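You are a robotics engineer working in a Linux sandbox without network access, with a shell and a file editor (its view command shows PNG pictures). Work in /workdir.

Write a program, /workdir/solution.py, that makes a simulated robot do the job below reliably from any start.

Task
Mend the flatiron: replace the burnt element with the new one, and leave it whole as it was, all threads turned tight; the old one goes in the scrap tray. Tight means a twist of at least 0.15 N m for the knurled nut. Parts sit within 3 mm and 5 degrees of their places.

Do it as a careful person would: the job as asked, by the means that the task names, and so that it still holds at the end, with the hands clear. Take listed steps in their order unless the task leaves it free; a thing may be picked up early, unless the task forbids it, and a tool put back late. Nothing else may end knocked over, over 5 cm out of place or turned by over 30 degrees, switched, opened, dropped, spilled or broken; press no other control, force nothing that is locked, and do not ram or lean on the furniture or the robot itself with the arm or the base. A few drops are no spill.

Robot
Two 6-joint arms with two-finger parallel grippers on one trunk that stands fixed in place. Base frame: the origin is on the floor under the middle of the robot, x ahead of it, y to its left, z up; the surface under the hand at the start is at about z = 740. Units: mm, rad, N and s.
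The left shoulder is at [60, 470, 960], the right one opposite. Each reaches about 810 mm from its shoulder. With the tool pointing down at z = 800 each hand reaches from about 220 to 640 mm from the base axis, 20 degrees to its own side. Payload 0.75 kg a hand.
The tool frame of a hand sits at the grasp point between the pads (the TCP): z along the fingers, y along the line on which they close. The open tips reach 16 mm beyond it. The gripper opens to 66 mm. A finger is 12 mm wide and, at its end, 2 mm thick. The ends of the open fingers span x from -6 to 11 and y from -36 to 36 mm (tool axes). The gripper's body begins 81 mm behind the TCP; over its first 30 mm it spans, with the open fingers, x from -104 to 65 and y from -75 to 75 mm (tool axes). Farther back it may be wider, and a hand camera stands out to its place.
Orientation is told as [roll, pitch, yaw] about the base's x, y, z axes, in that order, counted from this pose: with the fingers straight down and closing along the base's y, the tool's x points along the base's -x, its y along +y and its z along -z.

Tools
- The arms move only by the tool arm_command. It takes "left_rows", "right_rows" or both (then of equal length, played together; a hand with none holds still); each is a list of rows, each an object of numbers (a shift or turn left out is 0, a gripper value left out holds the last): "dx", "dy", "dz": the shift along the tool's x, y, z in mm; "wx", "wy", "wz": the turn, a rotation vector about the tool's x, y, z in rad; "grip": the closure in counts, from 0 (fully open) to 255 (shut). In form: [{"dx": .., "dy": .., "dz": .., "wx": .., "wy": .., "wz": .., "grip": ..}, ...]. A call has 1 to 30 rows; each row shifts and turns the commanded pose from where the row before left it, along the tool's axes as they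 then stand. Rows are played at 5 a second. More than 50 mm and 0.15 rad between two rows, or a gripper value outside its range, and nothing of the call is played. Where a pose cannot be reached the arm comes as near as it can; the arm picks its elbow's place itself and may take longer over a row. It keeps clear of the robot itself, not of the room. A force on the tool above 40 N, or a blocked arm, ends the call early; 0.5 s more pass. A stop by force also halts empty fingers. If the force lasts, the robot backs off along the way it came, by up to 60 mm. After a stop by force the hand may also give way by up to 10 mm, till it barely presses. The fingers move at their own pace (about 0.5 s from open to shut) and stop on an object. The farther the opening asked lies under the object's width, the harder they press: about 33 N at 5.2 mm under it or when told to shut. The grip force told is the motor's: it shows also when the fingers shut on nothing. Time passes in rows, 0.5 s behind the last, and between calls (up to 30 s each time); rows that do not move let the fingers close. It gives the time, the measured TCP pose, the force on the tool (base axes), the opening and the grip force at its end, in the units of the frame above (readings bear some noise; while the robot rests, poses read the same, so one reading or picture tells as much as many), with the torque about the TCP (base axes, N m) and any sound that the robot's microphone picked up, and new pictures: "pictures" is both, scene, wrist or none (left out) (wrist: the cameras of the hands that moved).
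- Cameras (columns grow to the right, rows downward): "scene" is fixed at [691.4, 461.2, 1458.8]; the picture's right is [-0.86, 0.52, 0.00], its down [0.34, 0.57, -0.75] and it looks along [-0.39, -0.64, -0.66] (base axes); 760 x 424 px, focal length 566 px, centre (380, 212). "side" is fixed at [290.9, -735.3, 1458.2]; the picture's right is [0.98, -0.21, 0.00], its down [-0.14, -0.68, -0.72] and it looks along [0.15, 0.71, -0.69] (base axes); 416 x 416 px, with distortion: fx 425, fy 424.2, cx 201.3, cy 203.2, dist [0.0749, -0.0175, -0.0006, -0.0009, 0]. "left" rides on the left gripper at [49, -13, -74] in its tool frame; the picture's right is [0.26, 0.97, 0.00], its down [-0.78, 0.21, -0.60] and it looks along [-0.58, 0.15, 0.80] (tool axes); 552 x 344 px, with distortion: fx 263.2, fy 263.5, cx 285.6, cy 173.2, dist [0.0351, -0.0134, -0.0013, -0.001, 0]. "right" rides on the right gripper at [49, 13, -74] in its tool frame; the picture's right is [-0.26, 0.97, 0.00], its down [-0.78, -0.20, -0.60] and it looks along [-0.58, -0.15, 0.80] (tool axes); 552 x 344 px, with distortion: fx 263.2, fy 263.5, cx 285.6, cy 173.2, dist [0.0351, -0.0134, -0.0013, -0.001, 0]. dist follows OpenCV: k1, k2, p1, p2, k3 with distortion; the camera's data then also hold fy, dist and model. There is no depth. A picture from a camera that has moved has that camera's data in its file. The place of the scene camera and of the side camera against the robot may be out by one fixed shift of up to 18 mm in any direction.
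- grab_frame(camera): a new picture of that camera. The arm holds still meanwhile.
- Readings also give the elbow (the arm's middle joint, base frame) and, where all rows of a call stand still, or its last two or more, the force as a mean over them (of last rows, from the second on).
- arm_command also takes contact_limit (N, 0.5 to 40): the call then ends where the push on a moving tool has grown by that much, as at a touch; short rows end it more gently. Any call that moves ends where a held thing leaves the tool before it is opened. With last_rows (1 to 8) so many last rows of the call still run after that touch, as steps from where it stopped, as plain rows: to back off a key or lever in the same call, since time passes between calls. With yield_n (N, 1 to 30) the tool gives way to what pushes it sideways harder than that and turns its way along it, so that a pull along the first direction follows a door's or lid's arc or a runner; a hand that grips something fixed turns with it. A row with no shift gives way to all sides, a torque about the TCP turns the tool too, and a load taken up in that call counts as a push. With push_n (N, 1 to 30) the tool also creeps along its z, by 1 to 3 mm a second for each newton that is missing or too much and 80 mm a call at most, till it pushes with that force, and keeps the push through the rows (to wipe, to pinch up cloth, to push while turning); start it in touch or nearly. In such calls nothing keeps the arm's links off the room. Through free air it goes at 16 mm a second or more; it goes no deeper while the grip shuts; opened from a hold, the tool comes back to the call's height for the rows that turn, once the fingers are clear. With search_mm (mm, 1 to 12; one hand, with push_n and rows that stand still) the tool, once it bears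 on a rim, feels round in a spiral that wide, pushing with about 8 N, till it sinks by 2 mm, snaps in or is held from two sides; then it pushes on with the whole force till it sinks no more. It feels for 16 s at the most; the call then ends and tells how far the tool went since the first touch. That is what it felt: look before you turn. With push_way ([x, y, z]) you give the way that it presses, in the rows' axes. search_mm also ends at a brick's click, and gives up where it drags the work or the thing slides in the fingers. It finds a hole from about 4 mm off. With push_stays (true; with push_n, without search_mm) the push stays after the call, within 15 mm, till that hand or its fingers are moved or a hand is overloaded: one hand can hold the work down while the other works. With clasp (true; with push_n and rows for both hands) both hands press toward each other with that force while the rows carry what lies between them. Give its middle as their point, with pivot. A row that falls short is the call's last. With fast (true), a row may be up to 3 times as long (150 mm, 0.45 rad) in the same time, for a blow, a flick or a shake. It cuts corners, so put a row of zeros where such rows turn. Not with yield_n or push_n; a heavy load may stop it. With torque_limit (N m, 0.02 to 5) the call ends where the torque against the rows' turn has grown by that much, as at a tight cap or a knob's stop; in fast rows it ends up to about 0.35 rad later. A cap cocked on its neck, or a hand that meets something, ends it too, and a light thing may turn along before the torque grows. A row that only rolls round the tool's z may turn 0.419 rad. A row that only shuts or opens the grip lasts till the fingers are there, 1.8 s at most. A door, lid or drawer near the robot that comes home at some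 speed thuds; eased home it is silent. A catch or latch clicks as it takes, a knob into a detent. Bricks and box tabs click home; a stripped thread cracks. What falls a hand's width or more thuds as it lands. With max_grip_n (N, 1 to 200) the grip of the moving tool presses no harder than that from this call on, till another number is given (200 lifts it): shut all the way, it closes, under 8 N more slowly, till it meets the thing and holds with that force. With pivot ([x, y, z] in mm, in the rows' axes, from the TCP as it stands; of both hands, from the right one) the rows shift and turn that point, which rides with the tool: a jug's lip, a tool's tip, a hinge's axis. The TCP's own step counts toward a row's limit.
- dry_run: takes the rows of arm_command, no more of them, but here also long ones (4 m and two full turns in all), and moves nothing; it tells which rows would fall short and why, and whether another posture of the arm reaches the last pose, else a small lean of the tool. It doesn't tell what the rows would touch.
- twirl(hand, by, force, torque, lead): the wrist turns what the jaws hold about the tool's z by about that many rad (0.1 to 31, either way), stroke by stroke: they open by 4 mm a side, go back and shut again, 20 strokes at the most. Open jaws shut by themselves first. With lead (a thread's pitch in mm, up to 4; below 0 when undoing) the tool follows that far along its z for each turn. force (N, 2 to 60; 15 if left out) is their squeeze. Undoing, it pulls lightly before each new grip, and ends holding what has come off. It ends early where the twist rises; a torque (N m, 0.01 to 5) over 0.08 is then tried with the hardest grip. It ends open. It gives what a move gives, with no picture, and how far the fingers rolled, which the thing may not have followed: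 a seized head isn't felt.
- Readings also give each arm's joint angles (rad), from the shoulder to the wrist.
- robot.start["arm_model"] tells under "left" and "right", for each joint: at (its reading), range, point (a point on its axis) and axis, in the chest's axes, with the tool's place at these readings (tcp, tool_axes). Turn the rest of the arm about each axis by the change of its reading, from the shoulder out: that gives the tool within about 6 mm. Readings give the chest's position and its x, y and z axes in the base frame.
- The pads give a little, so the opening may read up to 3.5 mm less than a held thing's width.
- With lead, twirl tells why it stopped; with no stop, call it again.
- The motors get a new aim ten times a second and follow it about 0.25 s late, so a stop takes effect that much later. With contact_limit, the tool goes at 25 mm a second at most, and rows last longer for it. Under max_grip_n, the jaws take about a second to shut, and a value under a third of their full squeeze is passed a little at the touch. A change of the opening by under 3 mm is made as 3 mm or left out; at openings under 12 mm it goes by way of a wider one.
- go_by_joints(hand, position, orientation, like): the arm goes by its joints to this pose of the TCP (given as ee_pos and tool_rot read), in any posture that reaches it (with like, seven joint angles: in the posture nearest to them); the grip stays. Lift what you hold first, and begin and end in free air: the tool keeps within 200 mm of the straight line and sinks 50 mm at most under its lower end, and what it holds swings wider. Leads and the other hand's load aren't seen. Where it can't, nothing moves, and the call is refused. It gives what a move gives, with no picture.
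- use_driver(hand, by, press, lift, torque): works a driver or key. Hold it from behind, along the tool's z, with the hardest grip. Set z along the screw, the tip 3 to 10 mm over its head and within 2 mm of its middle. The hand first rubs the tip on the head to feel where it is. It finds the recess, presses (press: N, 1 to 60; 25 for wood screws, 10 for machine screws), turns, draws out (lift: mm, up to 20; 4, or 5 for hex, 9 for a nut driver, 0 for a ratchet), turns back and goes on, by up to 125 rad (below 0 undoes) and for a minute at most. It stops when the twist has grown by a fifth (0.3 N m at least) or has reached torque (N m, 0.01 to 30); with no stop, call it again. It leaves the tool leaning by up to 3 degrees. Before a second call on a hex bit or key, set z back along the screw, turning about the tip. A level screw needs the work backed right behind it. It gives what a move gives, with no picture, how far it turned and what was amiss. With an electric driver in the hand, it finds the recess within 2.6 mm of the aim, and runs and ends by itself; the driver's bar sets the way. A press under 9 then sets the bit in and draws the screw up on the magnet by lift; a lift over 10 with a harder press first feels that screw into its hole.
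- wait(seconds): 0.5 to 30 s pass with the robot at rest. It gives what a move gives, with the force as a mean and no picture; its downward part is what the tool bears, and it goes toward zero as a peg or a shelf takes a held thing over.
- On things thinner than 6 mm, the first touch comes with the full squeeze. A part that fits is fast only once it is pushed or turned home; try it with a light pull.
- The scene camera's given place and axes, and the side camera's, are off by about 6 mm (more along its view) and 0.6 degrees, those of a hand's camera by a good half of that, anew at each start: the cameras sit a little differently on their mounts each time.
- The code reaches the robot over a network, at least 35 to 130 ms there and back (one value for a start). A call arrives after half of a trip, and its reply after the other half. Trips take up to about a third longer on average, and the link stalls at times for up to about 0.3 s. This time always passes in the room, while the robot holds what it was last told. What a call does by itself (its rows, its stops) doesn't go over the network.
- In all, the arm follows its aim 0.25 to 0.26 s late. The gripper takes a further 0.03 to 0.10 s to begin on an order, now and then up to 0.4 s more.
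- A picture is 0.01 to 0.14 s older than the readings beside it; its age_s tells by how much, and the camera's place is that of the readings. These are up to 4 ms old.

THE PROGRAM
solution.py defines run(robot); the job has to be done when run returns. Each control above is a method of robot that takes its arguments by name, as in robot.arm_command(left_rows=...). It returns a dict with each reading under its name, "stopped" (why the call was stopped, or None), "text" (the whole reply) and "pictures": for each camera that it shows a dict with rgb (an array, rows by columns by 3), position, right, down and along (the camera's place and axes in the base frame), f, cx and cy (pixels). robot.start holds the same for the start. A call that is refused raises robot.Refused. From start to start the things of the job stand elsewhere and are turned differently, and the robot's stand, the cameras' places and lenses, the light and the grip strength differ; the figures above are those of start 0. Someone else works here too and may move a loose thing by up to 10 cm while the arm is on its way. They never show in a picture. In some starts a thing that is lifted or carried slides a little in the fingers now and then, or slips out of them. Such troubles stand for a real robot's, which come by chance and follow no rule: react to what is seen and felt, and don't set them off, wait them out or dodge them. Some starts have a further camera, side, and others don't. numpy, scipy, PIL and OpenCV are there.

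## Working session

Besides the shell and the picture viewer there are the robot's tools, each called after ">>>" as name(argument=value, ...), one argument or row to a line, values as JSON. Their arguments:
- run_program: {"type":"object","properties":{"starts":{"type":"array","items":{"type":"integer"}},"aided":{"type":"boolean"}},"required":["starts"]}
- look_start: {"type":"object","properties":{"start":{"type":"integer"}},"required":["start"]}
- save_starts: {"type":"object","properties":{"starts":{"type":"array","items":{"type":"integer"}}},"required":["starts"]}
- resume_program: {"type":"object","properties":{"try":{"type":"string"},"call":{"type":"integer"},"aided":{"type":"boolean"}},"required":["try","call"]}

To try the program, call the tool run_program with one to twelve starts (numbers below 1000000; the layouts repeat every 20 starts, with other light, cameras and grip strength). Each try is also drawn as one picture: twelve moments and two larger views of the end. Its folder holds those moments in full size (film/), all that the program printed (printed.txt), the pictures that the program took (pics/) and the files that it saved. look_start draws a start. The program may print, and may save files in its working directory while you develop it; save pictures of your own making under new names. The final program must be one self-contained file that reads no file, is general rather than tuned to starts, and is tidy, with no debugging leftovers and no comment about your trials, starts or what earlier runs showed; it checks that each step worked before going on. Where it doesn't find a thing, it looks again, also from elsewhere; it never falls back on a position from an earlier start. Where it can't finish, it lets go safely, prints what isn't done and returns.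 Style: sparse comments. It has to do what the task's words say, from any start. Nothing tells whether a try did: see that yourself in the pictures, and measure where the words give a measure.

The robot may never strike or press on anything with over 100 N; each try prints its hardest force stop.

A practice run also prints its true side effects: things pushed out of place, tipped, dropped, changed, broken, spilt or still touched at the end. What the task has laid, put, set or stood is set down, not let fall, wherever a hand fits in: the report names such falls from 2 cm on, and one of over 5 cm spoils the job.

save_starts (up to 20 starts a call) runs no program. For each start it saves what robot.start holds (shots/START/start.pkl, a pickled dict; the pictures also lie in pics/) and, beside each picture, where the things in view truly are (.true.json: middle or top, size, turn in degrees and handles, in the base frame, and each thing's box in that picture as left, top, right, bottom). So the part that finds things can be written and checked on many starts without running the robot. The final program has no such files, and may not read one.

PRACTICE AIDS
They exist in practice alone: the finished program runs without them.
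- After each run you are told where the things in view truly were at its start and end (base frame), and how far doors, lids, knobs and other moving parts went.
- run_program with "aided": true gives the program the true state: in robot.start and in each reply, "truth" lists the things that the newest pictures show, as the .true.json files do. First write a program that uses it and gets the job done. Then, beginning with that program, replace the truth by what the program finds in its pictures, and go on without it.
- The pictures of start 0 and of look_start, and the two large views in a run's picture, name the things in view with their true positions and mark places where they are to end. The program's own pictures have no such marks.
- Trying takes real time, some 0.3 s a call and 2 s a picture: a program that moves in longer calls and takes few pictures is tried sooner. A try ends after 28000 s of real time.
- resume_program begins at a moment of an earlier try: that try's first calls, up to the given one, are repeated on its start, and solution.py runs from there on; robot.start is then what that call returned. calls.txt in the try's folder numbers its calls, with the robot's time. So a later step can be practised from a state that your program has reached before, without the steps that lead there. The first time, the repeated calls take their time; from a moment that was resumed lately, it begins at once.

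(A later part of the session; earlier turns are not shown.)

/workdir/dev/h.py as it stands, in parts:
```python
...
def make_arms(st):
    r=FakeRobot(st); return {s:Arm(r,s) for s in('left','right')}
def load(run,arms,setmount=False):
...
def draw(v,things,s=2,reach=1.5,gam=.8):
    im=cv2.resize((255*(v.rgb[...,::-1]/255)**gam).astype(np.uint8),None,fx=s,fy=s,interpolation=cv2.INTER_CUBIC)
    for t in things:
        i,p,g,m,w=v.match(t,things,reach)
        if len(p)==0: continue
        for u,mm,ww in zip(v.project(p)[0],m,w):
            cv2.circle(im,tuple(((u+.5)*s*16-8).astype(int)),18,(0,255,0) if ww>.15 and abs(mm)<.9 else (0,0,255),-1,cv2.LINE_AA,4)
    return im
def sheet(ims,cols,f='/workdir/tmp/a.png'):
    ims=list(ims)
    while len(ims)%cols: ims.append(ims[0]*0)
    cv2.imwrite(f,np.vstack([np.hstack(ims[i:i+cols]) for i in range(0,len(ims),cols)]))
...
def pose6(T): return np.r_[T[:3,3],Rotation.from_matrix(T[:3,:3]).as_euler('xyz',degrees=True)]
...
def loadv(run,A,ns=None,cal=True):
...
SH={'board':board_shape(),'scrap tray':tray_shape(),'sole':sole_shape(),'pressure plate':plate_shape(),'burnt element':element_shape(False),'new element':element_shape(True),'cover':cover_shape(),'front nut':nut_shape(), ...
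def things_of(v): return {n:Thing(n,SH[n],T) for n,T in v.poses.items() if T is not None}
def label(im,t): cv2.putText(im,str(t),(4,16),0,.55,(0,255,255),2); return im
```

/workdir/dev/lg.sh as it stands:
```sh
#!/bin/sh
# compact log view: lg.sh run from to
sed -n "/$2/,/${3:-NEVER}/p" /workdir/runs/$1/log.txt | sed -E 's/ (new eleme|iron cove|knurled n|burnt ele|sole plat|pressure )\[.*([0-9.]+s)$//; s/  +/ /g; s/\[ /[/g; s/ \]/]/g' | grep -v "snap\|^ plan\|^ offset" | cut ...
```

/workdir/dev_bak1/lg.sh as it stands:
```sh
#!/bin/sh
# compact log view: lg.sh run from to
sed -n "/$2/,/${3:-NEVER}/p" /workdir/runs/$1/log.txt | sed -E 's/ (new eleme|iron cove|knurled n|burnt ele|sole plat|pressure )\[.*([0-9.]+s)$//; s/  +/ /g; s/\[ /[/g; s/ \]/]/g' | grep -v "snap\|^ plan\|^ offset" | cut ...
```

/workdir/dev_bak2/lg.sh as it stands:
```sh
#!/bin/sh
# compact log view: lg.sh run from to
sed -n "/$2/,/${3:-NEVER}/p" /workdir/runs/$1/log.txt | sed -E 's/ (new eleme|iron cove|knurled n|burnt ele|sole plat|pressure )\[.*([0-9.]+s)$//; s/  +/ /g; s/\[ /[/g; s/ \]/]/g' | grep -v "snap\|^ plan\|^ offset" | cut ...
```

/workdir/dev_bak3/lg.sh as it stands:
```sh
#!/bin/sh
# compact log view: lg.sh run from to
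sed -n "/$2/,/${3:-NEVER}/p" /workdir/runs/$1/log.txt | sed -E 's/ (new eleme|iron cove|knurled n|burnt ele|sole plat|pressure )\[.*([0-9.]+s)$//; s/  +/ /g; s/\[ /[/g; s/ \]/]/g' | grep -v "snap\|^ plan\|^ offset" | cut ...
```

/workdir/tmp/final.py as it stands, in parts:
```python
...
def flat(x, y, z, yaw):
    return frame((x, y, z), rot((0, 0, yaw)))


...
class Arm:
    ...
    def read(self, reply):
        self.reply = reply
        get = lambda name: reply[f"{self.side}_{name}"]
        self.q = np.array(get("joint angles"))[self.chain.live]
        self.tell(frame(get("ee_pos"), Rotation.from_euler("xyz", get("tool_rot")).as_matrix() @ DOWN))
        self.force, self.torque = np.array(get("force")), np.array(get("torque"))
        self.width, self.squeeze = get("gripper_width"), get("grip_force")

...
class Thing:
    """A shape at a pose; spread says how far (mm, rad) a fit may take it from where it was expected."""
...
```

>>> run_program(
  starts=[320,325,327,328,329,330,331,332,333,334,335,336],
  aided=true,
)

```text
start 320: the program ran to its end; ended at 1249 s after 621 calls; force stops 0; side effects: none; picture: runs/029_start320/film.png
truly, at the start (base frame, mm): new element middle [360.0, 106.0, 773.0], turned -90.0 degrees; iron cover middle [360.0, -138.0, 804.0], turned -90.0 degrees; knurled nut middle [360.0, -202.0, 802.0], turned -90.0 degrees; knurled nut middle [360.0, -47.0, 802.0], turned -90.0 degrees; scrap top [420.0, -343.0, 756.0], turned -90.0 degrees; scrap tray middle [420.0, -343.0, 763.0], turned -90.0 degrees; sole plate middle [360.0, -139.0, 779.0], turned -90.0 degrees; iron repair board middle [420.0, -100.0, 751.0], turned -90.0 degrees; wedge pusher middle [472.0, 275.0, 791.0], turned -90.0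 degrees; thread cop middle [390.0, 275.0, 775.0], turned -90.0 degrees; binding tape roll middle [308.0, 275.0, 750.0], turned -90.0 degrees; coil drift middle [532.0, 275.0, 803.0], turned -90.0 degrees; tool stand middle [502.0, 275.0, 754.0], turned -90.0 degrees; flatiron leaflet middle [731.0, -217.0, 873.0], turned -89.0 degrees
truly, at the end (base frame, mm): new element middle [359.0, -133.0, 773.0], turned -91.0 degrees; iron cover middle [359.0, -135.0, 804.0], turned -91.0 degrees; knurled nut middle [359.0, -200.0, 802.0], turned -95.0 degrees; knurled nut middle [361.0, -45.0, 802.0], turned -140.0 degrees; burnt element middle [420.0, -339.0, 767.0], turned 180.0 degrees; scrap top [420.0, -342.0, 756.0], turned -90.0 degrees; duster middle [403.0, 463.0, 771.0], its own corners [[386.0, 465.0, 751.0], [421.0, 377.0, 764.0], [403.0, 504.0, 767.0], [433.0, 562.0, 768.0]], 18% lying open; scrap tray middle [420.0, -342.0, 763.0], turned -90.0 degrees; thread cop middle [390.0, 275.0, 775.0], turned -90.0 degrees; wedge pusher middle [472.0, 275.0, 791.0], turned -90.0 degrees; caddy middle [430.0, 450.0, 790.0], turned -90.0 degrees; binding tape roll middle [308.0, 275.0, 750.0], turned -90.0 degrees; coil drift middle [532.0, 275.0, 803.0], turned -90.0 degrees; tool stand middle [502.0, 275.0, 754.0], turned -90.0 degrees; sole plate middle [360.0, -136.0, 779.0], turned -91.0 degrees; iron repair board middle [421.0, -99.0, 751.0], turned -90.0 degrees
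done

start 325: the program ran to its end; ended at 1567 s after 817 calls; force stops 0; side effects: none; picture: runs/029_start325/film.png
truly, at the start (base frame, mm): new element middle [460.0, 206.0, 773.0], turned -90.0 degrees; iron cover middle [460.0, -38.0, 804.0], turned -90.0 degrees; knurled nut middle [460.0, -102.0, 802.0], turned -90.0 degrees; knurled nut middle [460.0, 53.0, 802.0], turned -90.0 degrees; scrap top [520.0, -243.0, 756.0], turned -90.0 degrees; thread cop middle [490.0, 375.0, 775.0], turned -90.0 degrees; binding tape roll middle [408.0, 375.0, 750.0], turned -90.0 degrees; sole plate middle [460.0, -38.0, 779.0], turned -90.0 degrees; wedge pusher middle [572.0, 375.0, 791.0], turned -90.0 degrees; iron repair board middle [520.0, 0.0, 751.0], turned -90.0 degrees; scrap tray middle [520.0, -243.0, 763.0], turned -90.0 degrees; coil drift middle [632.0, 375.0, 803.0], turned -90.0 degrees; tool stand middle [602.0, 375.0, 754.0], turned -90.0 degrees
truly, at the end (base frame, mm): new element middle [461.0, -38.0, 773.0], turned -90.0 degrees; iron cover middle [461.0, -41.0, 804.0], turned -91.0 degrees; knurled nut middle [460.0, -105.0, 802.0], turned -111.0 degrees; knurled nut middle [462.0, 50.0, 802.0], turned 153.0 degrees; burnt element middle [521.0, -242.0, 767.0], turned 179.0 degrees; scrap top [521.0, -243.0, 756.0], turned -90.0 degrees; binding tape roll middle [408.0, 375.0, 750.0], turned -90.0 degrees; thread cop middle [490.0, 375.0, 775.0], turned -90.0 degrees; wedge pusher middle [572.0, 375.0, 791.0], turned -90.0 degrees; duster middle [503.0, 563.0, 771.0], its own corners [[486.0, 565.0, 751.0], [521.0, 477.0, 764.0], [503.0, 604.0, 767.0], [533.0, 663.0, 768.0]], 18% lying open; coil drift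 middle [632.0, 375.0, 803.0], turned -90.0 degrees; scrap tray middle [521.0, -243.0, 763.0], turned -90.0 degrees; tool stand middle [602.0, 375.0, 754.0], turned -90.0 degrees; caddy middle [530.0, 550.0, 790.0], turned -90.0 degrees
the rear nut slipped out of the fingers; trying again
the pressure plate slipped out of the fingers; trying again
the pressure plate slipped out of the fingers; trying again
the cover has moved; trying again
the burnt element slipped out of the fingers; trying again
done

start 327: the program ran to its end; ended at 1175 s after 565 calls; force stops 0; side effects: none; picture: runs/029_start327/film.png
truly, at the start (base frame, mm): new element middle [360.0, 256.0, 773.0], turned -90.0 degrees; iron cover middle [360.0, 12.0, 804.0], turned -90.0 degrees; knurled nut middle [360.0, -52.0, 802.0], turned -90.0 degrees; knurled nut middle [360.0, 103.0, 802.0], turned -90.0 degrees; scrap top [420.0, -193.0, 756.0], turned -90.0 degrees; sole plate middle [360.0, 11.0, 779.0], turned -90.0 degrees; scrap tray middle [420.0, -193.0, 763.0], turned -90.0 degrees; iron repair board middle [420.0, 50.0, 751.0], turned -90.0 degrees; thread cop middle [390.0, 425.0, 775.0], turned -90.0 degrees; binding tape roll middle [308.0, 425.0, 750.0], turned -90.0 degrees
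truly, at the end (base frame, mm): new element middle [361.0, 13.0, 773.0], turned -90.0 degrees; iron cover middle [361.0, 9.0, 804.0], turned -91.0 degrees; knurled nut middle [360.0, -55.0, 802.0], turned -95.0 degrees; knurled nut middle [362.0, 100.0, 802.0], turned -63.0 degrees; burnt element middle [421.0, -191.0, 767.0], turned 180.0 degrees; scrap top [420.0, -193.0, 756.0], turned -90.0 degrees; thread cop middle [390.0, 425.0, 775.0], turned -90.0 degrees; wedge pusher middle [472.0, 425.0, 791.0], turned -90.0 degrees; binding tape roll middle [308.0, 425.0, 750.0], turned -90.0 degrees; coil drift middle [532.0, 425.0, 803.0], turned -90.0 degrees; tool stand middle [502.0, 425.0, 754.0], turned -90.0 degrees; duster middle [403.0, 613.0, 771.0], its own corners [[386.0, 615.0, 751.0], [421.0, 527.0, 764.0], [403.0, 654.0, 767.0], [433.0, 712.0, 768.0]], 18% lying open; caddy middle [430.0, 600.0, 790.0], turned -90.0 degrees; scrap tray middle [420.0, -193.0, 763.0], turned -90.0 degrees; caddy leaflet middle [734.0, 520.0, 873.0], turned -90.0 degrees; iron repair board middle [420.0, 50.0, 751.0], turned -90.0 degrees
done

start 328: the program ran to its end; ended at 1276 s after 618 calls; force stops 0; side effects: none; picture: runs/029_start328/film.png
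truly, at the start (base frame, mm): new element middle [360.0, 206.0, 773.0], turned -90.0 degrees; iron cover middle [360.0, -38.0, 804.0], turned -90.0 degrees; knurled nut middle [360.0, -102.0, 802.0], turned -90.0 degrees; knurled nut middle [360.0, 53.0, 802.0], turned -90.0 degrees; scrap top [420.0, -243.0, 756.0], turned -90.0 degrees; sole plate middle [360.0, -39.0, 779.0], turned -90.0 degrees; scrap tray middle [420.0, -243.0, 763.0], turned -90.0 degrees; iron repair board middle [420.0, 0.0, 751.0], turned -90.0 degrees; thread cop middle [390.0, 375.0, 775.0], turned -90.0 degrees; binding tape roll middle [308.0, 375.0, 750.0], turned -90.0 degrees; flatiron leaflet middle [713.0, 9.0, 873.0], turned -87.0 degrees
truly, at the end (base frame, mm): new element middle [360.0, -34.0, 773.0], turned -89.0 degrees; iron cover middle [361.0, -37.0, 804.0], turned -89.0 degrees; knurled nut middle [362.0, -101.0, 802.0], turned 136.0 degrees; knurled nut middle [359.0, 53.0, 802.0], turned -154.0 degrees; burnt element middle [424.0, -240.0, 767.0], turned -179.0 degrees; scrap top [421.0, -243.0, 756.0], turned -90.0 degrees; thread cop middle [390.0, 375.0, 775.0], turned -90.0 degrees; wedge pusher middle [472.0, 375.0, 791.0], turned -90.0 degrees; binding tape roll middle [308.0, 375.0, 750.0], turned -90.0 degrees; duster middle [403.0, 563.0, 771.0], its own corners [[386.0, 565.0, 751.0], [421.0, 477.0, 764.0], [403.0, 604.0, 767.0], [433.0, 662.0, 768.0]], 18% lying open; coil drift middle [532.0, 375.0, 803.0], turned -90.0 degrees; tool stand middle [502.0, 375.0, 754.0], turned -90.0 degrees; scrap tray middle [421.0, -243.0, 763.0], turned -90.0 degrees; caddy middle [430.0, 550.0, 790.0], turned -90.0 degrees; caddy leaflet middle [734.0, 470.0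, 873.0], turned -90.0 degrees
the front nut slipped out of the fingers; trying again
done

start 329: the program did not end by itself; ended at 24061 s after 14351 calls; force stops 0; side effects: none; picture: runs/029_start329/film.png
truly, at the start (base frame, mm): new element middle [410.0, 206.0, 773.0], turned -90.0 degrees; iron cover middle [410.0, -38.0, 804.0], turned -90.0 degrees; knurled nut middle [410.0, -102.0, 802.0], turned -90.0 degrees; knurled nut middle [410.0, 53.0, 802.0], turned -90.0 degrees; scrap top [470.0, -243.0, 756.0], turned -90.0 degrees; sole plate middle [410.0, -38.0, 779.0], turned -90.0 degrees; scrap tray middle [470.0, -243.0, 763.0], turned -90.0 degrees; iron repair board middle [470.0, 0.0, 751.0], turned -90.0 degrees; thread cop middle [440.0, 375.0, 775.0], turned -90.0 degrees; binding tape roll middle [358.0, 375.0, 750.0], turned -90.0 degrees; wedge pusher middle [522.0, 375.0, 791.0], turned -90.0 degrees; coil drift middle [582.0, 375.0, 803.0], turned -90.0 degrees; tool stand middle [552.0, 375.0, 754.0], turned -90.0 degrees
truly, at the end (base frame, mm): new element middle [411.0, 206.0, 773.0], turned -90.0 degrees; pressure plate middle [471.0, -241.0, 766.0], turned 180.0 degrees; iron cover middle [543.0, 183.0, 794.0], turned -90.0 degrees; knurled nut middle [339.0, -110.0, 760.0], turned -138.0 degrees; knurled nut middle [467.0, 138.0, 760.0], turned -19.0 degrees; burnt element middle [541.0, -44.0, 763.0], turned -90.0 degrees; scrap top [471.0, -243.0, 756.0], turned -90.0 degrees; thread cop middle [440.0, 375.0, 775.0], turned -90.0 degrees; binding tape roll middle [358.0, 375.0, 750.0], turned -90.0 degrees; wedge pusher middle [522.0, 375.0, 791.0], turned -90.0 degrees; duster middle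 [453.0, 563.0, 771.0], its own corners [[436.0, 565.0, 751.0], [471.0, 477.0, 764.0], [453.0, 604.0, 767.0], [483.0, 663.0, 768.0]], 18% lying open; coil drift middle [582.0, 375.0, 803.0], turned -90.0 degrees; tool stand middle [552.0, 375.0, 754.0], turned -90.0 degrees; scrap tray middle [471.0, -243.0, 763.0], turned -90.0 degrees; caddy middle [480.0, 550.0, 790.0], turned -90.0 degrees
the right arm cannot reach [575. -93. 902.]; trying again

start 330: the program ran to its end; ended at 1196 s after 559 calls; force stops 0; side effects: none; picture: runs/029_start330/film.png
truly, at the start (base frame, mm): new element middle [360.0, 206.0, 773.0], turned -90.0 degrees; iron cover middle [360.0, -38.0, 804.0], turned -90.0 degrees; knurled nut middle [360.0, -102.0, 802.0], turned -90.0 degrees; knurled nut middle [360.0, 53.0, 802.0], turned -90.0 degrees; scrap top [420.0, -243.0, 756.0], turned -90.0 degrees; sole plate middle [360.0, -38.0, 779.0], turned -90.0 degrees; scrap tray middle [420.0, -243.0, 763.0], turned -90.0 degrees; wedge pusher middle [472.0, 375.0, 791.0], turned -90.0 degrees; thread cop middle [390.0, 375.0, 775.0], turned -90.0 degrees; iron repair board middle [420.0, 0.0, 751.0], turned -90.0 degrees; coil drift middle [532.0, 375.0, 803.0], turned -90.0 degrees; binding tape roll middle [308.0, 375.0, 750.0], turned -90.0 degrees; tool stand middle [502.0, 375.0, 754.0], turned -90.0 degrees; flatiron leaflet middle [712.0, -31.0, 873.0], turned -99.0 degrees; duster middle [403.0, 563.0, 771.0], its own corners [[386.0, 565.0, 751.0], [421.0, 477.0, 764.0], [403.0, 604.0, 767.0], [433.0, 663.0, 768.0]], 18% lying open
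truly, at the end (base frame, mm): new element middle [361.0, -37.0, 773.0], turned -91.0 degrees; iron cover middle [361.0, -40.0, 804.0], turned -91.0 degrees; knurled nut middle [360.0, -104.0, 802.0], turned -108.0 degrees; knurled nut middle [362.0, 51.0, 802.0], turned -173.0 degrees; burnt element middle [421.0, -243.0, 767.0], turned -180.0 degrees; scrap top [421.0, -243.0, 756.0], turned -90.0 degrees; thread cop middle [390.0, 375.0, 775.0], turned -90.0 degrees; wedge pusher middle [472.0, 375.0, 791.0], turned -90.0 degrees; binding tape roll middle [308.0, 375.0, 750.0], turned -90.0 degrees; duster middle [403.0, 563.0, 771.0], its own corners [[386.0, 565.0, 751.0], [421.0, 477.0, 764.0], [403.0, 604.0, 767.0], [433.0, 663.0, 768.0]], 18% lying open; coil drift middle [532.0, 375.0, 803.0], turned -90.0 degrees; tool stand middle [502.0, 375.0, 754.0], turned -90.0 degrees; scrap tray middle [421.0, -243.0, 763.0], turned -90.0 degrees; caddy middle [430.0, 550.0, 790.0], turned -90.0 degrees; caddy leaflet middle [734.0, 470.0, 873.0], turned -90.0 degrees
done

start 331: the program ran to its end; ended at 1238 s after 579 calls; force stops 0; side effects: none; picture: runs/029_start331/film.png
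truly, at the start (base frame, mm): new element middle [360.0, 206.0, 773.0], turned -90.0 degrees; iron cover middle [360.0, -38.0, 804.0], turned -90.0 degrees; knurled nut middle [360.0, -102.0, 802.0], turned -90.0 degrees; knurled nut middle [360.0, 53.0, 802.0], turned -90.0 degrees; scrap top [420.0, -243.0, 756.0], turned -90.0 degrees; sole plate middle [360.0, -39.0, 779.0], turned -90.0 degrees; scrap tray middle [420.0, -243.0, 763.0], turned -90.0 degrees; iron repair board middle [420.0, 0.0, 751.0], turned -90.0 degrees; thread cop middle [390.0, 375.0, 775.0], turned -90.0 degrees; wedge pusher middle [472.0, 375.0, 791.0], turned -90.0 degrees; binding tape roll middle [308.0, 375.0, 750.0], turned -90.0 degrees; coil drift middle [532.0, 375.0, 803.0], turned -90.0 degrees; tool stand middle [502.0, 375.0, 754.0], turned -90.0 degrees; flatiron leaflet middle [708.0, 4.0, 873.0], turned -83.0 degrees
truly, at the end (base frame, mm): new element middle [359.0, -35.0, 773.0], turned -92.0 degrees; iron cover middle [359.0, -38.0, 804.0], turned -92.0 degrees; knurled nut middle [358.0, -103.0, 802.0], turned 57.0 degrees; knurled nut middle [362.0, 52.0, 802.0], turned -97.0 degrees; burnt element middle [417.0, -240.0, 767.0], turned 1.0 degrees; scrap top [420.0, -243.0, 756.0], turned -90.0 degrees; thread cop middle [390.0, 375.0, 775.0], turned -90.0 degrees; wedge pusher middle [472.0, 375.0, 791.0], turned -90.0 degrees; binding tape roll middle [308.0, 375.0, 750.0], turned -90.0 degrees; duster middle [403.0, 563.0, 771.0], its own corners [[386.0, 565.0, 751.0], [421.0, 477.0, 764.0], [403.0, 604.0, 767.0], [433.0, 662.0, 768.0]], 18% lying open; coil drift middle [532.0, 375.0, 803.0], turned -90.0 degrees; tool stand middle [502.0, 375.0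, 754.0], turned -90.0 degrees; scrap tray middle [420.0, -243.0, 763.0], turned -90.0 degrees; caddy middle [430.0, 550.0, 790.0], turned -90.0 degrees; caddy leaflet middle [734.0, 470.0, 873.0], turned -90.0 degrees
done

start 332: the program ran to its end; ended at 1425 s after 716 calls; force stops 0; side effects: none; picture: runs/029_start332/film.png
truly, at the start (base frame, mm): new element middle [460.0, 106.0, 773.0], turned -90.0 degrees; iron cover middle [460.0, -138.0, 804.0], turned -90.0 degrees; knurled nut middle [460.0, -202.0, 802.0], turned -90.0 degrees; knurled nut middle [460.0, -47.0, 802.0], turned -90.0 degrees; scrap top [520.0, -343.0, 756.0], turned -90.0 degrees; binding tape roll middle [408.0, 275.0, 750.0], turned -90.0 degrees; thread cop middle [490.0, 275.0, 775.0], turned -90.0 degrees; sole plate middle [460.0, -139.0, 779.0], turned -90.0 degrees; wedge pusher middle [572.0, 275.0, 791.0], turned -90.0 degrees; scrap tray middle [520.0, -343.0, 763.0], turned -90.0 degrees; iron repair board middle [520.0, -100.0, 751.0], turned -90.0 degrees; coil drift middle [632.0, 275.0, 803.0], turned -90.0 degrees; tool stand middle [602.0, 275.0, 754.0], turned -90.0 degrees
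truly, at the end (base frame, mm): new element middle [460.0, -134.0, 773.0], turned -91.0 degrees; iron cover middle [460.0, -136.0, 804.0], turned -91.0 degrees; knurled nut middle [459.0, -200.0, 802.0], turned 161.0 degrees; knurled nut middle [462.0, -45.0, 802.0], turned 125.0 degrees; burnt element middle [522.0, -339.0, 767.0], turned -179.0 degrees; scrap top [520.0, -342.0, 756.0], turned -90.0 degrees; duster middle [503.0, 463.0, 771.0], its own corners [[486.0, 465.0, 751.0], [521.0, 377.0, 764.0], [503.0, 504.0, 767.0], [533.0, 562.0, 768.0]], 18% lying open; binding tape roll middle [408.0, 275.0, 750.0], turned -90.0 degrees; thread cop middle [490.0, 275.0, 775.0], turned -90.0 degrees; scrap tray middle [520.0, -342.0, 763.0], turned -90.0 degrees; wedge pusher middle [572.0, 275.0, 791.0], turned -90.0 degrees; caddy middle [530.0, 450.0, 790.0], turned -90.0 degrees; coil drift middle [632.0, 275.0, 803.0], turned -90.0 degrees; tool stand middle [602.0, 275.0, 754.0], turned -90.0 degrees; sole plate middle [460.0, -137.0, 779.0], turned -91.0 degrees
the rear nut is not properly between the fingers; trying again
done

start 333: the program ran to its end; ended at 1181 s after 554 calls; force stops 0; side effects: none; picture: runs/029_start333/film.png
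truly, at the start (base frame, mm): new element middle [360.0, 206.0, 773.0], turned -90.0 degrees; iron cover middle [360.0, -38.0, 804.0], turned -90.0 degrees; knurled nut middle [360.0, -102.0, 802.0], turned -90.0 degrees; knurled nut middle [360.0, 53.0, 802.0], turned -90.0 degrees; scrap top [420.0, -243.0, 756.0], turned -90.0 degrees; sole plate middle [360.0, -38.0, 779.0], turned -90.0 degrees; scrap tray middle [420.0, -243.0, 763.0], turned -90.0 degrees; iron repair board middle [420.0, 0.0, 751.0], turned -90.0 degrees; thread cop middle [390.0, 375.0, 775.0], turned -90.0 degrees; wedge pusher middle [472.0, 375.0, 791.0], turned -90.0 degrees; binding tape roll middle [308.0, 375.0, 750.0], turned -90.0 degrees; coil drift middle [532.0, 375.0, 803.0], turned -90.0 degrees; tool stand middle [502.0, 375.0, 754.0], turned -90.0 degrees; flatiron leaflet middle [725.0, -46.0, 873.0], turned -93.0 degrees
truly, at the end (base frame, mm): new element middle [361.0, -37.0, 773.0], turned -91.0 degrees; iron cover middle [361.0, -40.0, 804.0], turned -91.0 degrees; knurled nut middle [360.0, -104.0, 802.0], turned 133.0 degrees; knurled nut middle [362.0, 51.0, 802.0], turned 89.0 degrees; burnt element middle [422.0, -241.0, 767.0], turned 179.0 degrees; scrap top [421.0, -243.0, 756.0], turned -90.0 degrees; thread cop middle [390.0, 375.0, 775.0], turned -90.0 degrees; binding tape roll middle [308.0, 375.0, 750.0], turned -90.0 degrees; duster middle [403.0, 563.0, 771.0], its own corners [[386.0, 565.0, 751.0], [421.0, 477.0, 764.0], [403.0, 604.0, 767.0], [433.0, 663.0, 768.0]], 18% lying open; coil drift middle [532.0, 375.0, 803.0], turned -90.0 degrees; tool stand middle [502.0, 375.0, 754.0], turned -90.0 degrees; caddy middle [430.0, 550.0, 790.0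], turned -90.0 degrees; scrap tray middle [421.0, -243.0, 763.0], turned -90.0 degrees; caddy leaflet middle [734.0, 470.0, 873.0], turned -90.0 degrees
done

start 334: the program ran to its end; ended at 1745 s after 903 calls; force stops 0; side effects: none; picture: runs/029_start334/film.png
truly, at the start (base frame, mm): new element middle [460.0, 106.0, 773.0], turned -90.0 degrees; iron cover middle [460.0, -138.0, 804.0], turned -90.0 degrees; knurled nut middle [460.0, -202.0, 802.0], turned -90.0 degrees; knurled nut middle [460.0, -47.0, 802.0], turned -90.0 degrees; scrap top [520.0, -343.0, 756.0], turned -90.0 degrees; sole plate middle [460.0, -139.0, 779.0], turned -90.0 degrees; scrap tray middle [520.0, -343.0, 763.0], turned -90.0 degrees; binding tape roll middle [408.0, 275.0, 750.0], turned -90.0 degrees; iron repair board middle [520.0, -100.0, 751.0], turned -90.0 degrees; thread cop middle [490.0, 275.0, 775.0], turned -90.0 degrees; wedge pusher middle [572.0, 275.0, 791.0], turned -90.0 degrees; coil drift middle [632.0, 275.0, 803.0], turned -90.0 degrees; tool stand middle [602.0, 275.0, 754.0], turned -90.0 degrees
truly, at the end (base frame, mm): new element middle [459.0, -134.0, 773.0], turned -91.0 degrees; iron cover middle [459.0, -136.0, 804.0], turned -91.0 degrees; knurled nut middle [459.0, -201.0, 802.0], turned 160.0 degrees; knurled nut middle [460.0, -46.0, 802.0], turned 95.0 degrees; burnt element middle [523.0, -340.0, 767.0], turned -180.0 degrees; scrap top [520.0, -342.0, 756.0], turned -90.0 degrees; duster middle [503.0, 463.0, 771.0], its own corners [[486.0, 465.0, 751.0], [521.0, 377.0, 764.0], [503.0, 504.0, 767.0], [533.0, 562.0, 768.0]], 18% lying open; binding tape roll middle [408.0, 275.0, 750.0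], turned -90.0 degrees; thread cop middle [490.0, 275.0, 775.0], turned -90.0 degrees; scrap tray middle [520.0, -342.0, 763.0], turned -90.0 degrees; wedge pusher middle [572.0, 275.0, 791.0], turned -90.0 degrees; caddy middle [530.0, 450.0, 790.0], turned -90.0 degrees; coil drift middle [632.0, 275.0, 803.0], turned -90.0 degrees; tool stand middle [602.0, 275.0, 754.0], turned -90.0 degrees; sole plate middle [459.0, -137.0, 779.0], turned -91.0 degrees
done

start 335: the program ran to its end; ended at 1474 s after 763 calls; force stops 0; side effects: none; picture: runs/029_start335/film.png
truly, at the start (base frame, mm): new element middle [410.0, 156.0, 773.0], turned -90.0 degrees; iron cover middle [410.0, -88.0, 804.0], turned -90.0 degrees; knurled nut middle [410.0, -152.0, 802.0], turned -90.0 degrees; knurled nut middle [410.0, 3.0, 802.0], turned -90.0 degrees; scrap top [470.0, -293.0, 756.0], turned -90.0 degrees; sole plate middle [410.0, -89.0, 779.0], turned -90.0 degrees; scrap tray middle [470.0, -293.0, 763.0], turned -90.0 degrees; iron repair board middle [470.0, -50.0, 751.0], turned -90.0 degrees; thread cop middle [440.0, 325.0, 775.0], turned -90.0 degrees; binding tape roll middle [358.0, 325.0, 750.0], turned -90.0 degrees; wedge pusher middle [522.0, 325.0, 791.0], turned -90.0 degrees; coil drift middle [582.0, 325.0, 803.0], turned -90.0 degrees; tool stand middle [552.0, 325.0, 754.0], turned -90.0 degrees; flatiron leaflet middle [750.0, -83.0, 873.0], turned -88.0 degrees
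truly, at the end (base frame, mm): new element middle [411.0, -86.0, 773.0], turned -91.0 degrees; iron cover middle [411.0, -88.0, 804.0], turned -91.0 degrees; knurled nut middle [409.0, -153.0, 802.0], turned 137.0 degrees; knurled nut middle [412.0, 2.0, 802.0], turned -52.0 degrees; burnt element middle [475.0, -293.0, 767.0], turned 180.0 degrees; scrap top [471.0, -293.0, 756.0], turned -90.0 degrees; binding tape roll middle [358.0, 325.0, 750.0], turned -90.0 degrees; duster middle [453.0, 513.0, 771.0], its own corners [[436.0, 515.0, 751.0], [471.0, 427.0, 764.0], [453.0, 554.0, 767.0], [483.0, 612.0, 768.0]], 18% lying open; wedge pusher middle [522.0, 325.0, 791.0], turned -90.0 degrees; scrap tray middle [471.0, -293.0, 763.0], turned -90.0 degrees; caddy middle [480.0, 500.0, 790.0], turned -90.0 degrees; coil drift middle [582.0, 325.0, 803.0], turned -90.0 degrees; tool stand middle [552.0, 325.0, 754.0], turned -90.0 degrees; sole plate middle [410.0, -90.0, 779.0], turned -91.0 degrees
the pressure plate slipped out of the fingers; trying again
the pressure plate slipped out of the fingers; trying again
done

start 336: the program ran to its end; ended at 1285 s after 628 calls; force stops 0; side effects: none; picture: runs/029_start336/film.png
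truly, at the start (base frame, mm): new element middle [410.0, 156.0, 773.0], turned -90.0 degrees; iron cover middle [410.0, -88.0, 804.0], turned -90.0 degrees; knurled nut middle [410.0, -152.0, 802.0], turned -90.0 degrees; knurled nut middle [410.0, 3.0, 802.0], turned -90.0 degrees; scrap top [470.0, -293.0, 756.0], turned -90.0 degrees; sole plate middle [410.0, -89.0, 779.0], turned -90.0 degrees; thread cop middle [440.0, 325.0, 775.0], turned -90.0 degrees; binding tape roll middle [358.0, 325.0, 750.0], turned -90.0 degrees; iron repair board middle [470.0, -50.0, 751.0], turned -90.0 degrees; wedge pusher middle [522.0, 325.0, 791.0], turned -90.0 degrees; coil drift middle [582.0, 325.0, 803.0], turned -90.0 degrees; scrap tray middle [470.0, -293.0, 763.0], turned -90.0 degrees; tool stand middle [552.0, 325.0, 754.0], turned -90.0 degrees
truly, at the end (base frame, mm): new element middle [409.0, -83.0, 773.0], turned -91.0 degrees; iron cover middle [410.0, -87.0, 804.0], turned -91.0 degrees; knurled nut middle [409.0, -151.0, 802.0], turned 89.0 degrees; knurled nut middle [412.0, 4.0, 802.0], turned -141.0 degrees; burnt element middle [474.0, -292.0, 767.0], turned 180.0 degrees; scrap top [471.0, -293.0, 756.0], turned -90.0 degrees; binding tape roll middle [358.0, 325.0, 750.0], turned -90.0 degrees; thread cop middle [440.0, 325.0, 775.0], turned -90.0 degrees; duster middle [453.0, 513.0, 771.0], its own corners [[436.0, 515.0, 751.0], [471.0, 427.0, 764.0], [453.0, 554.0, 767.0], [483.0, 612.0, 768.0]], 18% lying open; wedge pusher middle [522.0, 325.0, 791.0], turned -90.0 degrees; scrap tray middle [471.0, -293.0, 763.0], turned -90.0 degrees; caddy middle [480.0, 500.0, 790.0], turned -90.0 degrees; coil drift middle [582.0, 325.0, 803.0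], turned -90.0 degrees; tool stand middle [552.0, 325.0, 754.0], turned -90.0 degrees; sole plate middle [410.0, -88.0, 779.0], turned -91.0 degrees
done
```

```bash
cd /workdir; W=170 dev/lg.sh 029_start329 "==== step 5" | grep -v "^#" | head -50; sed -n '/==== step 5/,$p' runs/029_start329/log.txt | grep "  plan" | cut -c1-120 | head -60
```

```text
==== step 5 take out the burnt element
 search burnt element [255, 257] True [410.73 -20.95 759.72 -0.07 -0.11 -89.58] 0.89 moved [1. 0.6 0.1] 0.2s
 refit [261] True burnt element 0.87/233 [-0.6 0.32 10.68 -0.1 -0.05 -0.12]
 approach 13.8s
 clasp 1.3s
 refit [270] True burnt element 0.76/157 [1.1 -0.3 65.38 -1.02 -0.16 -0.14]
 lift 7.4s
 refit [274] True burnt element 0.66/157 [10.55 130.04 38.02 -0.01 0.15 0.39]
 release 4.6s
 refit [279] True burnt element 0.86/235 [11.46 129.16 0.49 -0.06 -0.03 -0.05]
 set_down 15.9s
 search burnt element [283, 285] True [540.1 -31.92 750.58 -0.52 -0.09 -89.53] 0.88 moved [-0.1 -0.8 -0.3] 0.3s
 refit [290] True burnt element 0.86/245 [14.6 129.77 -0.24 -0.48 -0.03 0.27]
 approach 14.2s
 clasp 1.9s
 refit [298] True burnt element 0.76/202 [13.88 128.11 22.39 -0.58 0.5 0.58]
 lift 3.4s
 refit [302] True burnt element 0.73/201 [11.6 129.63 33.19 -0.07 0.3 0.18]
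 release 4.5s
 refit [307] True burnt element 0.86/239 [10.57 128.97 -0.03 0. 0.01 0.68]
 set_down 13.5s
 search burnt element [311, 313] True [539.49 -28.02 750.16 -0.4 -0.16 -89.39] 0.86 moved [-0.6 2.3 -0.2] 0.2s
 refit [318] True burnt element 0.87/249 [10.76 129.03 -0.37 -0.38 -0.1 0.47]
 approach 13.9s
 clasp 1.5s
 refit [325] True burnt element 0.73/200 [12.13 129.91 24.63 -0.55 0.02 0.74]
 lift 3.3s
 refit [329] True burnt element 0.76/199 [11.4 127.8 32.71 0.31 0.24 0.05]
 release 4.5s
 refit [334] True burnt element 0.89/243 [12.46 130.95 -0.09 -0. 0. 0.38]
 set_down 13.7s
 search burnt element [338, 340] True [541.61 -29.78 750.08 -0.37 -0.05 -89.6] 0.86 moved [-0.4 2.4 -0.2] 0.2s
 refit [345] True burnt element 0.90/248 [12.62 130.95 -0.42 -0.36 -0.01 0.28]
 approach 13.5s
 clasp 1.6s
 refit [353] True burnt element 0.76/193 [11.92 128.77 21.88 -0.84 0.47 0.36]
 lift 3.1s
 refit [357] True burnt element 0.76/193 [11.35 127. 27.89 -0.32 0.43 0.09]
 release 4.7s
 refit [364] True burnt element 0.85/246 [10.44 127. -0.01 -0.01 -0.01 0.48]
 set_down 16.3s
 search burnt element [368, 370] True [537.95 -27.53 749.87 -0.31 -0. -89.42] 0.86 moved [-0.1 2.6 -0.5] 0.3s
 refit [375] True burnt element 0.88/246 [10.51 127.15 -0.51 -0.32 0.03 0.35]
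 approach 13.2s
 clasp 1.6s
 refit [382] True burnt element 0.76/196 [11.08 126.41 27.02 -0.45 0.11 0.26]
 lift 3.0s
 refit [386] True burnt element 0.74/188 [12.03 129.09 34.82 0.51 0.45 -0.49]
 release 4.2s
 refit [392] True burnt element 0.88/242 [12.57 129.84 0.04 -0.01 0.01 0.04]
  plan burnt element inf None None None 3.6s
  plan burnt element inf None None None 2.3s
  plan burnt element 1.06 right [180.  28. -45.] [541. -32. 751. -90.] 2.7s
  plan burnt element 0.81 right [180.  24. -15.] [ 527.  -62.  751. -115.] 3.1s
  plan burnt element 0.48 right [180.  16.  -0.] [ 515. -104.  751. -138.] 2.5s
  plan burnt element inf None None None 1.3s
  plan burnt element inf None None None 0.8s
  plan burnt element inf None None None 2.2s
  plan burnt element 1.06 right [180.  28. -45.] [541. -32. 751. -90.] 3.2s
  plan burnt element inf None None None 1.3s
  plan burnt element inf None None None 0.7s
  plan burnt element 0.96 left [-180.   28. -135.] [541. -32. 751. -90.] 0.2s
  plan burnt element 1.08 right [180.  28. -45.] [ 527.  -62.  751. -115.] 0.3s
  plan burnt element 1.08 right [180.  28. -45.] [ 515. -104.  751. -138.] 0.3s
  plan burnt element inf None None None 0.8s
  plan burnt element inf None None None 0.7s
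  plan burnt element inf None None None 1.3s
  plan burnt element 0.96 left [-180.   28. -135.] [541. -32. 751. -90.] 0.4s
  plan burnt element inf None None None 0.7s
  plan burnt element inf None None None 1.2s
  plan burnt element 0.95 left [-180.   28. -135.] [541. -32. 751. -90.] 0.2s
  plan burnt element 1.11 right [180.  28. -45.] [ 527.  -62.  751. -115.] 0.4s
  plan burnt element 1.11 right [180.  28. -45.] [ 515. -104.  751. -138.] 0.5s
  plan burnt element inf None None None 0.8s
  plan burnt element inf None None None 0.7s
  plan burnt element inf None None None 0.9s
  plan burnt element 0.95 left [-180.   28. -135.] [541. -32. 751. -90.] 0.3s
  plan burnt element inf None None None 0.8s
  plan burnt element inf None None None 1.0s
  plan burnt element 0.95 left [-180.   28. -135.] [541. -32. 751. -90.] 0.3s
  plan burnt element 1.11 right [180.  28. -45.] [ 527.  -62.  751. -115.] 0.4s
  plan burnt element 1.11 right [180.  28. -45.] [ 515. -104.  751. -138.] 0.3s
  plan burnt element inf None None None 0.7s
  plan burnt element inf None None None 0.7s
  plan burnt element inf None None None 0.9s
  plan burnt element 0.95 left [-180.   28. -135.] [541. -32. 751. -90.] 0.2s
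  plan burnt element inf None None None 0.7s
  plan burnt element inf None None None 0.8s
  plan burnt element 0.95 left [-180.   28. -135.] [541. -32. 751. -90.] 0.2s
  plan burnt element 1.09 right [180.  28. -45.] [ 527.  -62.  751. -115.] 0.3s
  plan burnt element 1.09 right [180.  28. -45.] [ 515. -104.  751. -138.] 0.3s
  plan burnt element inf None None None 0.9s
  plan burnt element inf None None None 0.9s
  plan burnt element inf None None None 1.0s
  plan burnt element 0.95 left [-180.   28. -135.] [541. -32. 751. -90.] 0.2s
  plan burnt element inf None None None 1.2s
  plan burnt element inf None None None 0.7s
  plan burnt element 0.95 left [-180.   28. -135.] [541. -32. 751. -90.] 0.2s
  plan burnt element 1.1 right [180.  28. -45.] [ 527.  -62.  751. -115.] 0.3s
  plan burnt element 1.1 right [180.  28. -45.] [ 515. -104.  751. -138.] 0.3s
  plan burnt element inf None None None 0.8s
  plan burnt element inf None None None 0.7s
  plan burnt element inf None None None 0.9s
  plan burnt element 0.95 left [-180.   28. -135.] [541. -32. 751. -90.] 0.2s
  plan burnt element inf None None None 1.5s
  plan burnt element inf None None None 0.7s
  plan burnt element 0.97 left [-180.   28. -135.] [541. -32. 751. -90.] 0.2s
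  plan burnt element 1.12 right [180.  32. -45.] [ 527.  -62.  751. -115.] 0.3s
  plan burnt element 1.12 right [180.  32. -45.] [ 515. -104.  751. -138.] 0.3s
  plan burnt element inf None None None 0.8s
```

```bash
cd /workdir && python3 - <<'EOF'
exec(open('/workdir/dev/h.py').read())
for k in range(5):
    ck=pickle.load(open(f'runs/029_start329/ck_{k}.pkl','rb'))
    print(k,{n:pose6(T)[[0,1,2,5]].round().tolist() for n,T in ck['job']['parking'].items()})
print({n:pose6(d['pose']).round(1).tolist() for n,d in ck['things'].items()})
EOF
sed -n '/==== step 4/,/==== step 5/p' runs/029_start329/log.txt | grep -v "^#" | cut -c1-130 | head -40;  sed -n '/==== step 5/,$p' runs/029_start329/log.txt | grep -v "^#" | cut -c1-130 | head -26; du -sh runs/029_start329
```

```text
0 {'cover': [539.0, 202.0, 751.0, -90.0], 'pressure plate': [482.0, -237.0, 755.0, -179.0], 'burnt element': [527.0, -62.0, 751.0, -115.0], 'new element': [407.0, 217.0, 762.0, -90.0]}
1 {'cover': [539.0, 202.0, 751.0, -90.0], 'pressure plate': [482.0, -237.0, 755.0, -179.0], 'burnt element': [527.0, -62.0, 751.0, -115.0], 'new element': [407.0, 217.0, 762.0, -90.0]}
2 {'cover': [539.0, 202.0, 751.0, -90.0], 'pressure plate': [482.0, -237.0, 755.0, -179.0], 'burnt element': [527.0, -62.0, 751.0, -115.0], 'new element': [407.0, 217.0, 762.0, -90.0]}
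3 {'cover': [539.0, 202.0, 751.0, -90.0], 'pressure plate': [482.0, -237.0, 755.0, -179.0], 'burnt element': [527.0, -62.0, 751.0, -115.0], 'new element': [407.0, 217.0, 762.0, -90.0]}
4 {'cover': [539.0, 202.0, 751.0, -90.0], 'pressure plate': [482.0, -237.0, 755.0, -179.0], 'burnt element': [527.0, -62.0, 751.0, -115.0], 'new element': [407.0, 217.0, 762.0, -90.0]}
{'scrap tray': [715.4, 90.6, 745.3, 0.1, 2.4, 87.4], 'sole': [409.8, -21.6, 749.7, 0.0, 0.0, -89.6], 'burnt element': [409.8, -21.6, 759.7, 0.0, 0.0, -89.6], 'new element': [407.4, 217.3, 761.7, 0.0, 0.0, -89.5], 'pressure plate': [480.7, -236.9, 755.2, -0.0, -0.0, -179.4], 'cover': [540.2, 199.2, 751.3, -0.1, -0.0, -90.0], 'front nut': [339.3, -107.0, 751.4, 0.0, 0.0, -89.6], 'rear nut': [464.7, 140.7, 751.4, 0.0, -0.0, -89.6], 'board': [468.4, 3.8, 751.5, 0.0, -0.0, -89.6]}
==== step 4 take off the pressure plate
  plan pressure plate 1.51 right [180.  32.  -0.] [ 482. -237.  755. -179.] 0.2s
  plan pressure plate 1.51 right [180.  32.  -0.] [ 482. -237.  755. -179.] 0.2s
  search pressure plate [176, 178] True [409.95 -22.56 762.15  -0.16  -0.12 -89.68] 0.82 moved [-0.4  2.3 -1.6] 0.2s
  offset pressure plate [ 2.45 -1.48] 0.0s
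  plan pressure plate 1.7 right [180.  32.  -0.] [ 482. -237.  755. -179.] 0.2s
  plan pressure plate 1.7 right [180.  32.  -0.] [ 482. -237.  755. -179.] 0.2s
  plan pressure plate 1.7 right [180.  32.  -0.] [ 482. -237.  755. -179.] 0.2s
  refit [182] True pressure plate 0.78/127 [-1.07 -0.11 11.52 -0.19 -0.18  0.09] new eleme[410,206,773]-90/0 pressure [410,-36,774
  approach 8.4s
  clasp 3.6s
  refit [193] True pressure plate 0.70/82 [-0.16  0.63 65.04 -1.19 -0.36  0.05] new eleme[410,206,773]-90/0 pressure [411,-36,828]
  lift 12.7s
  refit [198] False scrap tray 0.40/20 [216.29  60.32   0.12   0.36   0.02  90.17] new eleme[410,206,773]-90/0 pressure [470,-240,
  search scrap tray [201, 203] False [ 472.43 -238.04  749.86    0.02    0.01   -0.46] 0.5 moved [ 0.8 -0.6  0.1] 0.1s
  search scrap tray [201, 203] False [ 472.63 -238.16  750.42    2.73   -0.49   -0.2 ] 0.54 moved [ 1.  -0.8  0.6] 0.4s
  search scrap tray [207, 209, 213, 215] True [715.37  90.63 745.31   0.12   2.4   87.37] 0.76 moved [243.7 328.   -4.5] 2.4s
  refit [219] True pressure plate 0.60/86 [217.35  70.04  41.25  -0.09  -0.29 -90.28] new eleme[410,206,773]-90/0 pressure [469,-2
  release 5.6s
  refit [224] True pressure plate 0.73/136 [215.97  69.16   5.09  -0.03  -0.08 -89.67] new eleme[410,206,773]-90/0 pressure [470,-
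  set_down 16.5s
  release 2.3s
  recover 32.2s
  plan pressure plate 0.05 right [180.   0.  -0.] [ 482. -237.  755. -179.] 0.0s
  plan pressure plate 0.05 right [180.   0.  -0.] [ 482. -237.  755. -179.] 0.0s
  search pressure plate [231, 233] True [ 480.82 -237.14  754.84    0.05   -0.09 -179.47] 0.72 moved [ 0.3 -0.1  0.1] 0.2s
  offset pressure plate [328.06  -6.7 ] 0.0s
  plan pressure plate 0.05 right [180.   0.  -0.] [ 482. -237.  755. -179.] 0.0s
  plan pressure plate 0.05 right [180.   0.  -0.] [ 482. -237.  755. -179.] 0.0s
  plan pressure plate 0.05 right [180.   0.  -0.] [ 482. -237.  755. -179.] 0.0s
  refit [237] True pressure plate 0.73/127 [216.03  69.35   5.16   0.03  -0.09 -89.77] new eleme[410,206,773]-90/0 pressure [470,-
  approach 7.6s
  clasp 2.7s
  refit [243] True pressure plate 0.72/80 [214.69  71.28  28.95  -0.36  -1.25 -89.99] new eleme[410,206,773]-90/0 pressure [471,-2
  lift 4.8s
  refit [245] True pressure plate 0.75/81 [216.32  72.02  40.76  -0.11   0.96 -89.65] new eleme[410,206,773]-90/0 pressure [471,-2
  release 5.2s
  refit [251] True pressure plate 0.70/129 [215.86  69.36   5.49  -0.02  -0.02 -89.83] new eleme[410,206,773]-90/0 pressure [470,-
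  set_down 14.2s
==== checkpoint 4 at call 251, 1556s
==== step 5 take out the burnt element
  plan burnt element inf None None None 3.6s
  search burnt element [255, 257] True [410.73 -20.95 759.72  -0.07  -0.11 -89.58] 0.89 moved [1.  0.6 0.1] 0.2s
  offset burnt element [1.16 0.21] 0.0s
  plan burnt element inf None None None 2.3s
  plan burnt element 1.06 right [180.  28. -45.] [541. -32. 751. -90.] 2.7s
  plan burnt element 0.81 right [180.  24. -15.] [ 527.  -62.  751. -115.] 3.1s
  plan burnt element 0.48 right [180.  16.  -0.] [ 515. -104.  751. -138.] 2.5s
  plan burnt element inf None None None 1.3s
  plan burnt element inf None None None 0.8s
  plan burnt element inf None None None 2.2s
  plan burnt element 1.06 right [180.  28. -45.] [541. -32. 751. -90.] 3.2s
  refit [261] True burnt element 0.87/233 [-0.6   0.32 10.68 -0.1  -0.05 -0.12] new eleme[410,206,773]-90/0 pressure [470,-241,766
  approach 13.8s
  clasp 1.3s
  refit [270] True burnt element 0.76/157 [ 1.1  -0.3  65.38 -1.02 -0.16 -0.14] new eleme[410,206,773]-90/0 pressure [470,-241,766
  lift 7.4s
  refit [274] True burnt element 0.66/157 [ 10.55 130.04  38.02  -0.01   0.15   0.39] new eleme[410,206,773]-90/0 pressure [470,-2
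  release 4.6s
  refit [279] True burnt element 0.86/235 [ 11.46 129.16   0.49  -0.06  -0.03  -0.05] new eleme[410,206,773]-90/0 pressure [470,-2
  set_down 15.9s
  plan burnt element inf None None None 1.3s
  search burnt element [283, 285] True [540.1  -31.92 750.58  -0.52  -0.09 -89.53] 0.88 moved [-0.1 -0.8 -0.3] 0.3s
  offset burnt element [129.83  -9.69] 0.0s
  plan burnt element inf None None None 0.7s
  plan burnt element 0.96 left [-180.   28. -135.] [541. -32. 751. -90.] 0.2s
2.3G	runs/029_start329
```

```bash
cd /workdir && cd runs/029_start329 && rm -rf pics film && ls v | awk -F. '$1+0>420' | sed 's|^|v/|' | xargs rm -f && head -3000 log.txt > l && mv l log.txt && head -500 joints.txt > l && mv l joints.txt; cd /workdir; rm -rf runs/029_*/pics; python3 - <<'EOF'
exec(open('/workdir/dev/h.py').read())
A=make_arms(329); V=loadv('029_start329',A,(198,201,203,207,209,213,215)); ims=[]
for v in V:
    S=things_of(v); ims.append(label(draw(v,[S['scrap tray'],S['pressure plate'],Thing('f',SH['scrap tray'],flat(715.4,90.6,745.3,math.radians(87.4)))],1),v.n))
sheet(ims,3)
EOF
grep -h "refit .* scrap tray" runs/02[789]*/log.txt | awk '{print $3,$6}' | tr '\n' ' '
```

```text
True 0.67/27 True 0.60/25 True 0.83/24 True 0.72/18 True 0.75/21 True 0.67/23 True 0.64/22 True 0.52/21 True 0.88/24 True 0.70/27 True 0.54/21 True 0.75/23 True 0.83/30 True 0.87/21 False 0.00/5 True 0.70/23 True 0.69/26 True 0.57/21 True 0.61/22 True 0.90/27 True 0.87/23 False 0.00/5 True 0.56/32 True 0.73/15 True 0.92/20 True 0.67/23 True 0.81/16 True 0.76/21 True 0.73/21 True 0.58/18 False 0.40/20 True 0.85/24 True 0.64/28 True 0.82/22 True 0.83/22 False 0.00/4 True 0.71/24 True 0.67/24 True 0.96/23 False 0.00/1 True 0.54/23 True 0.62/23 True 1.00/24 True 0.93/30 
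```

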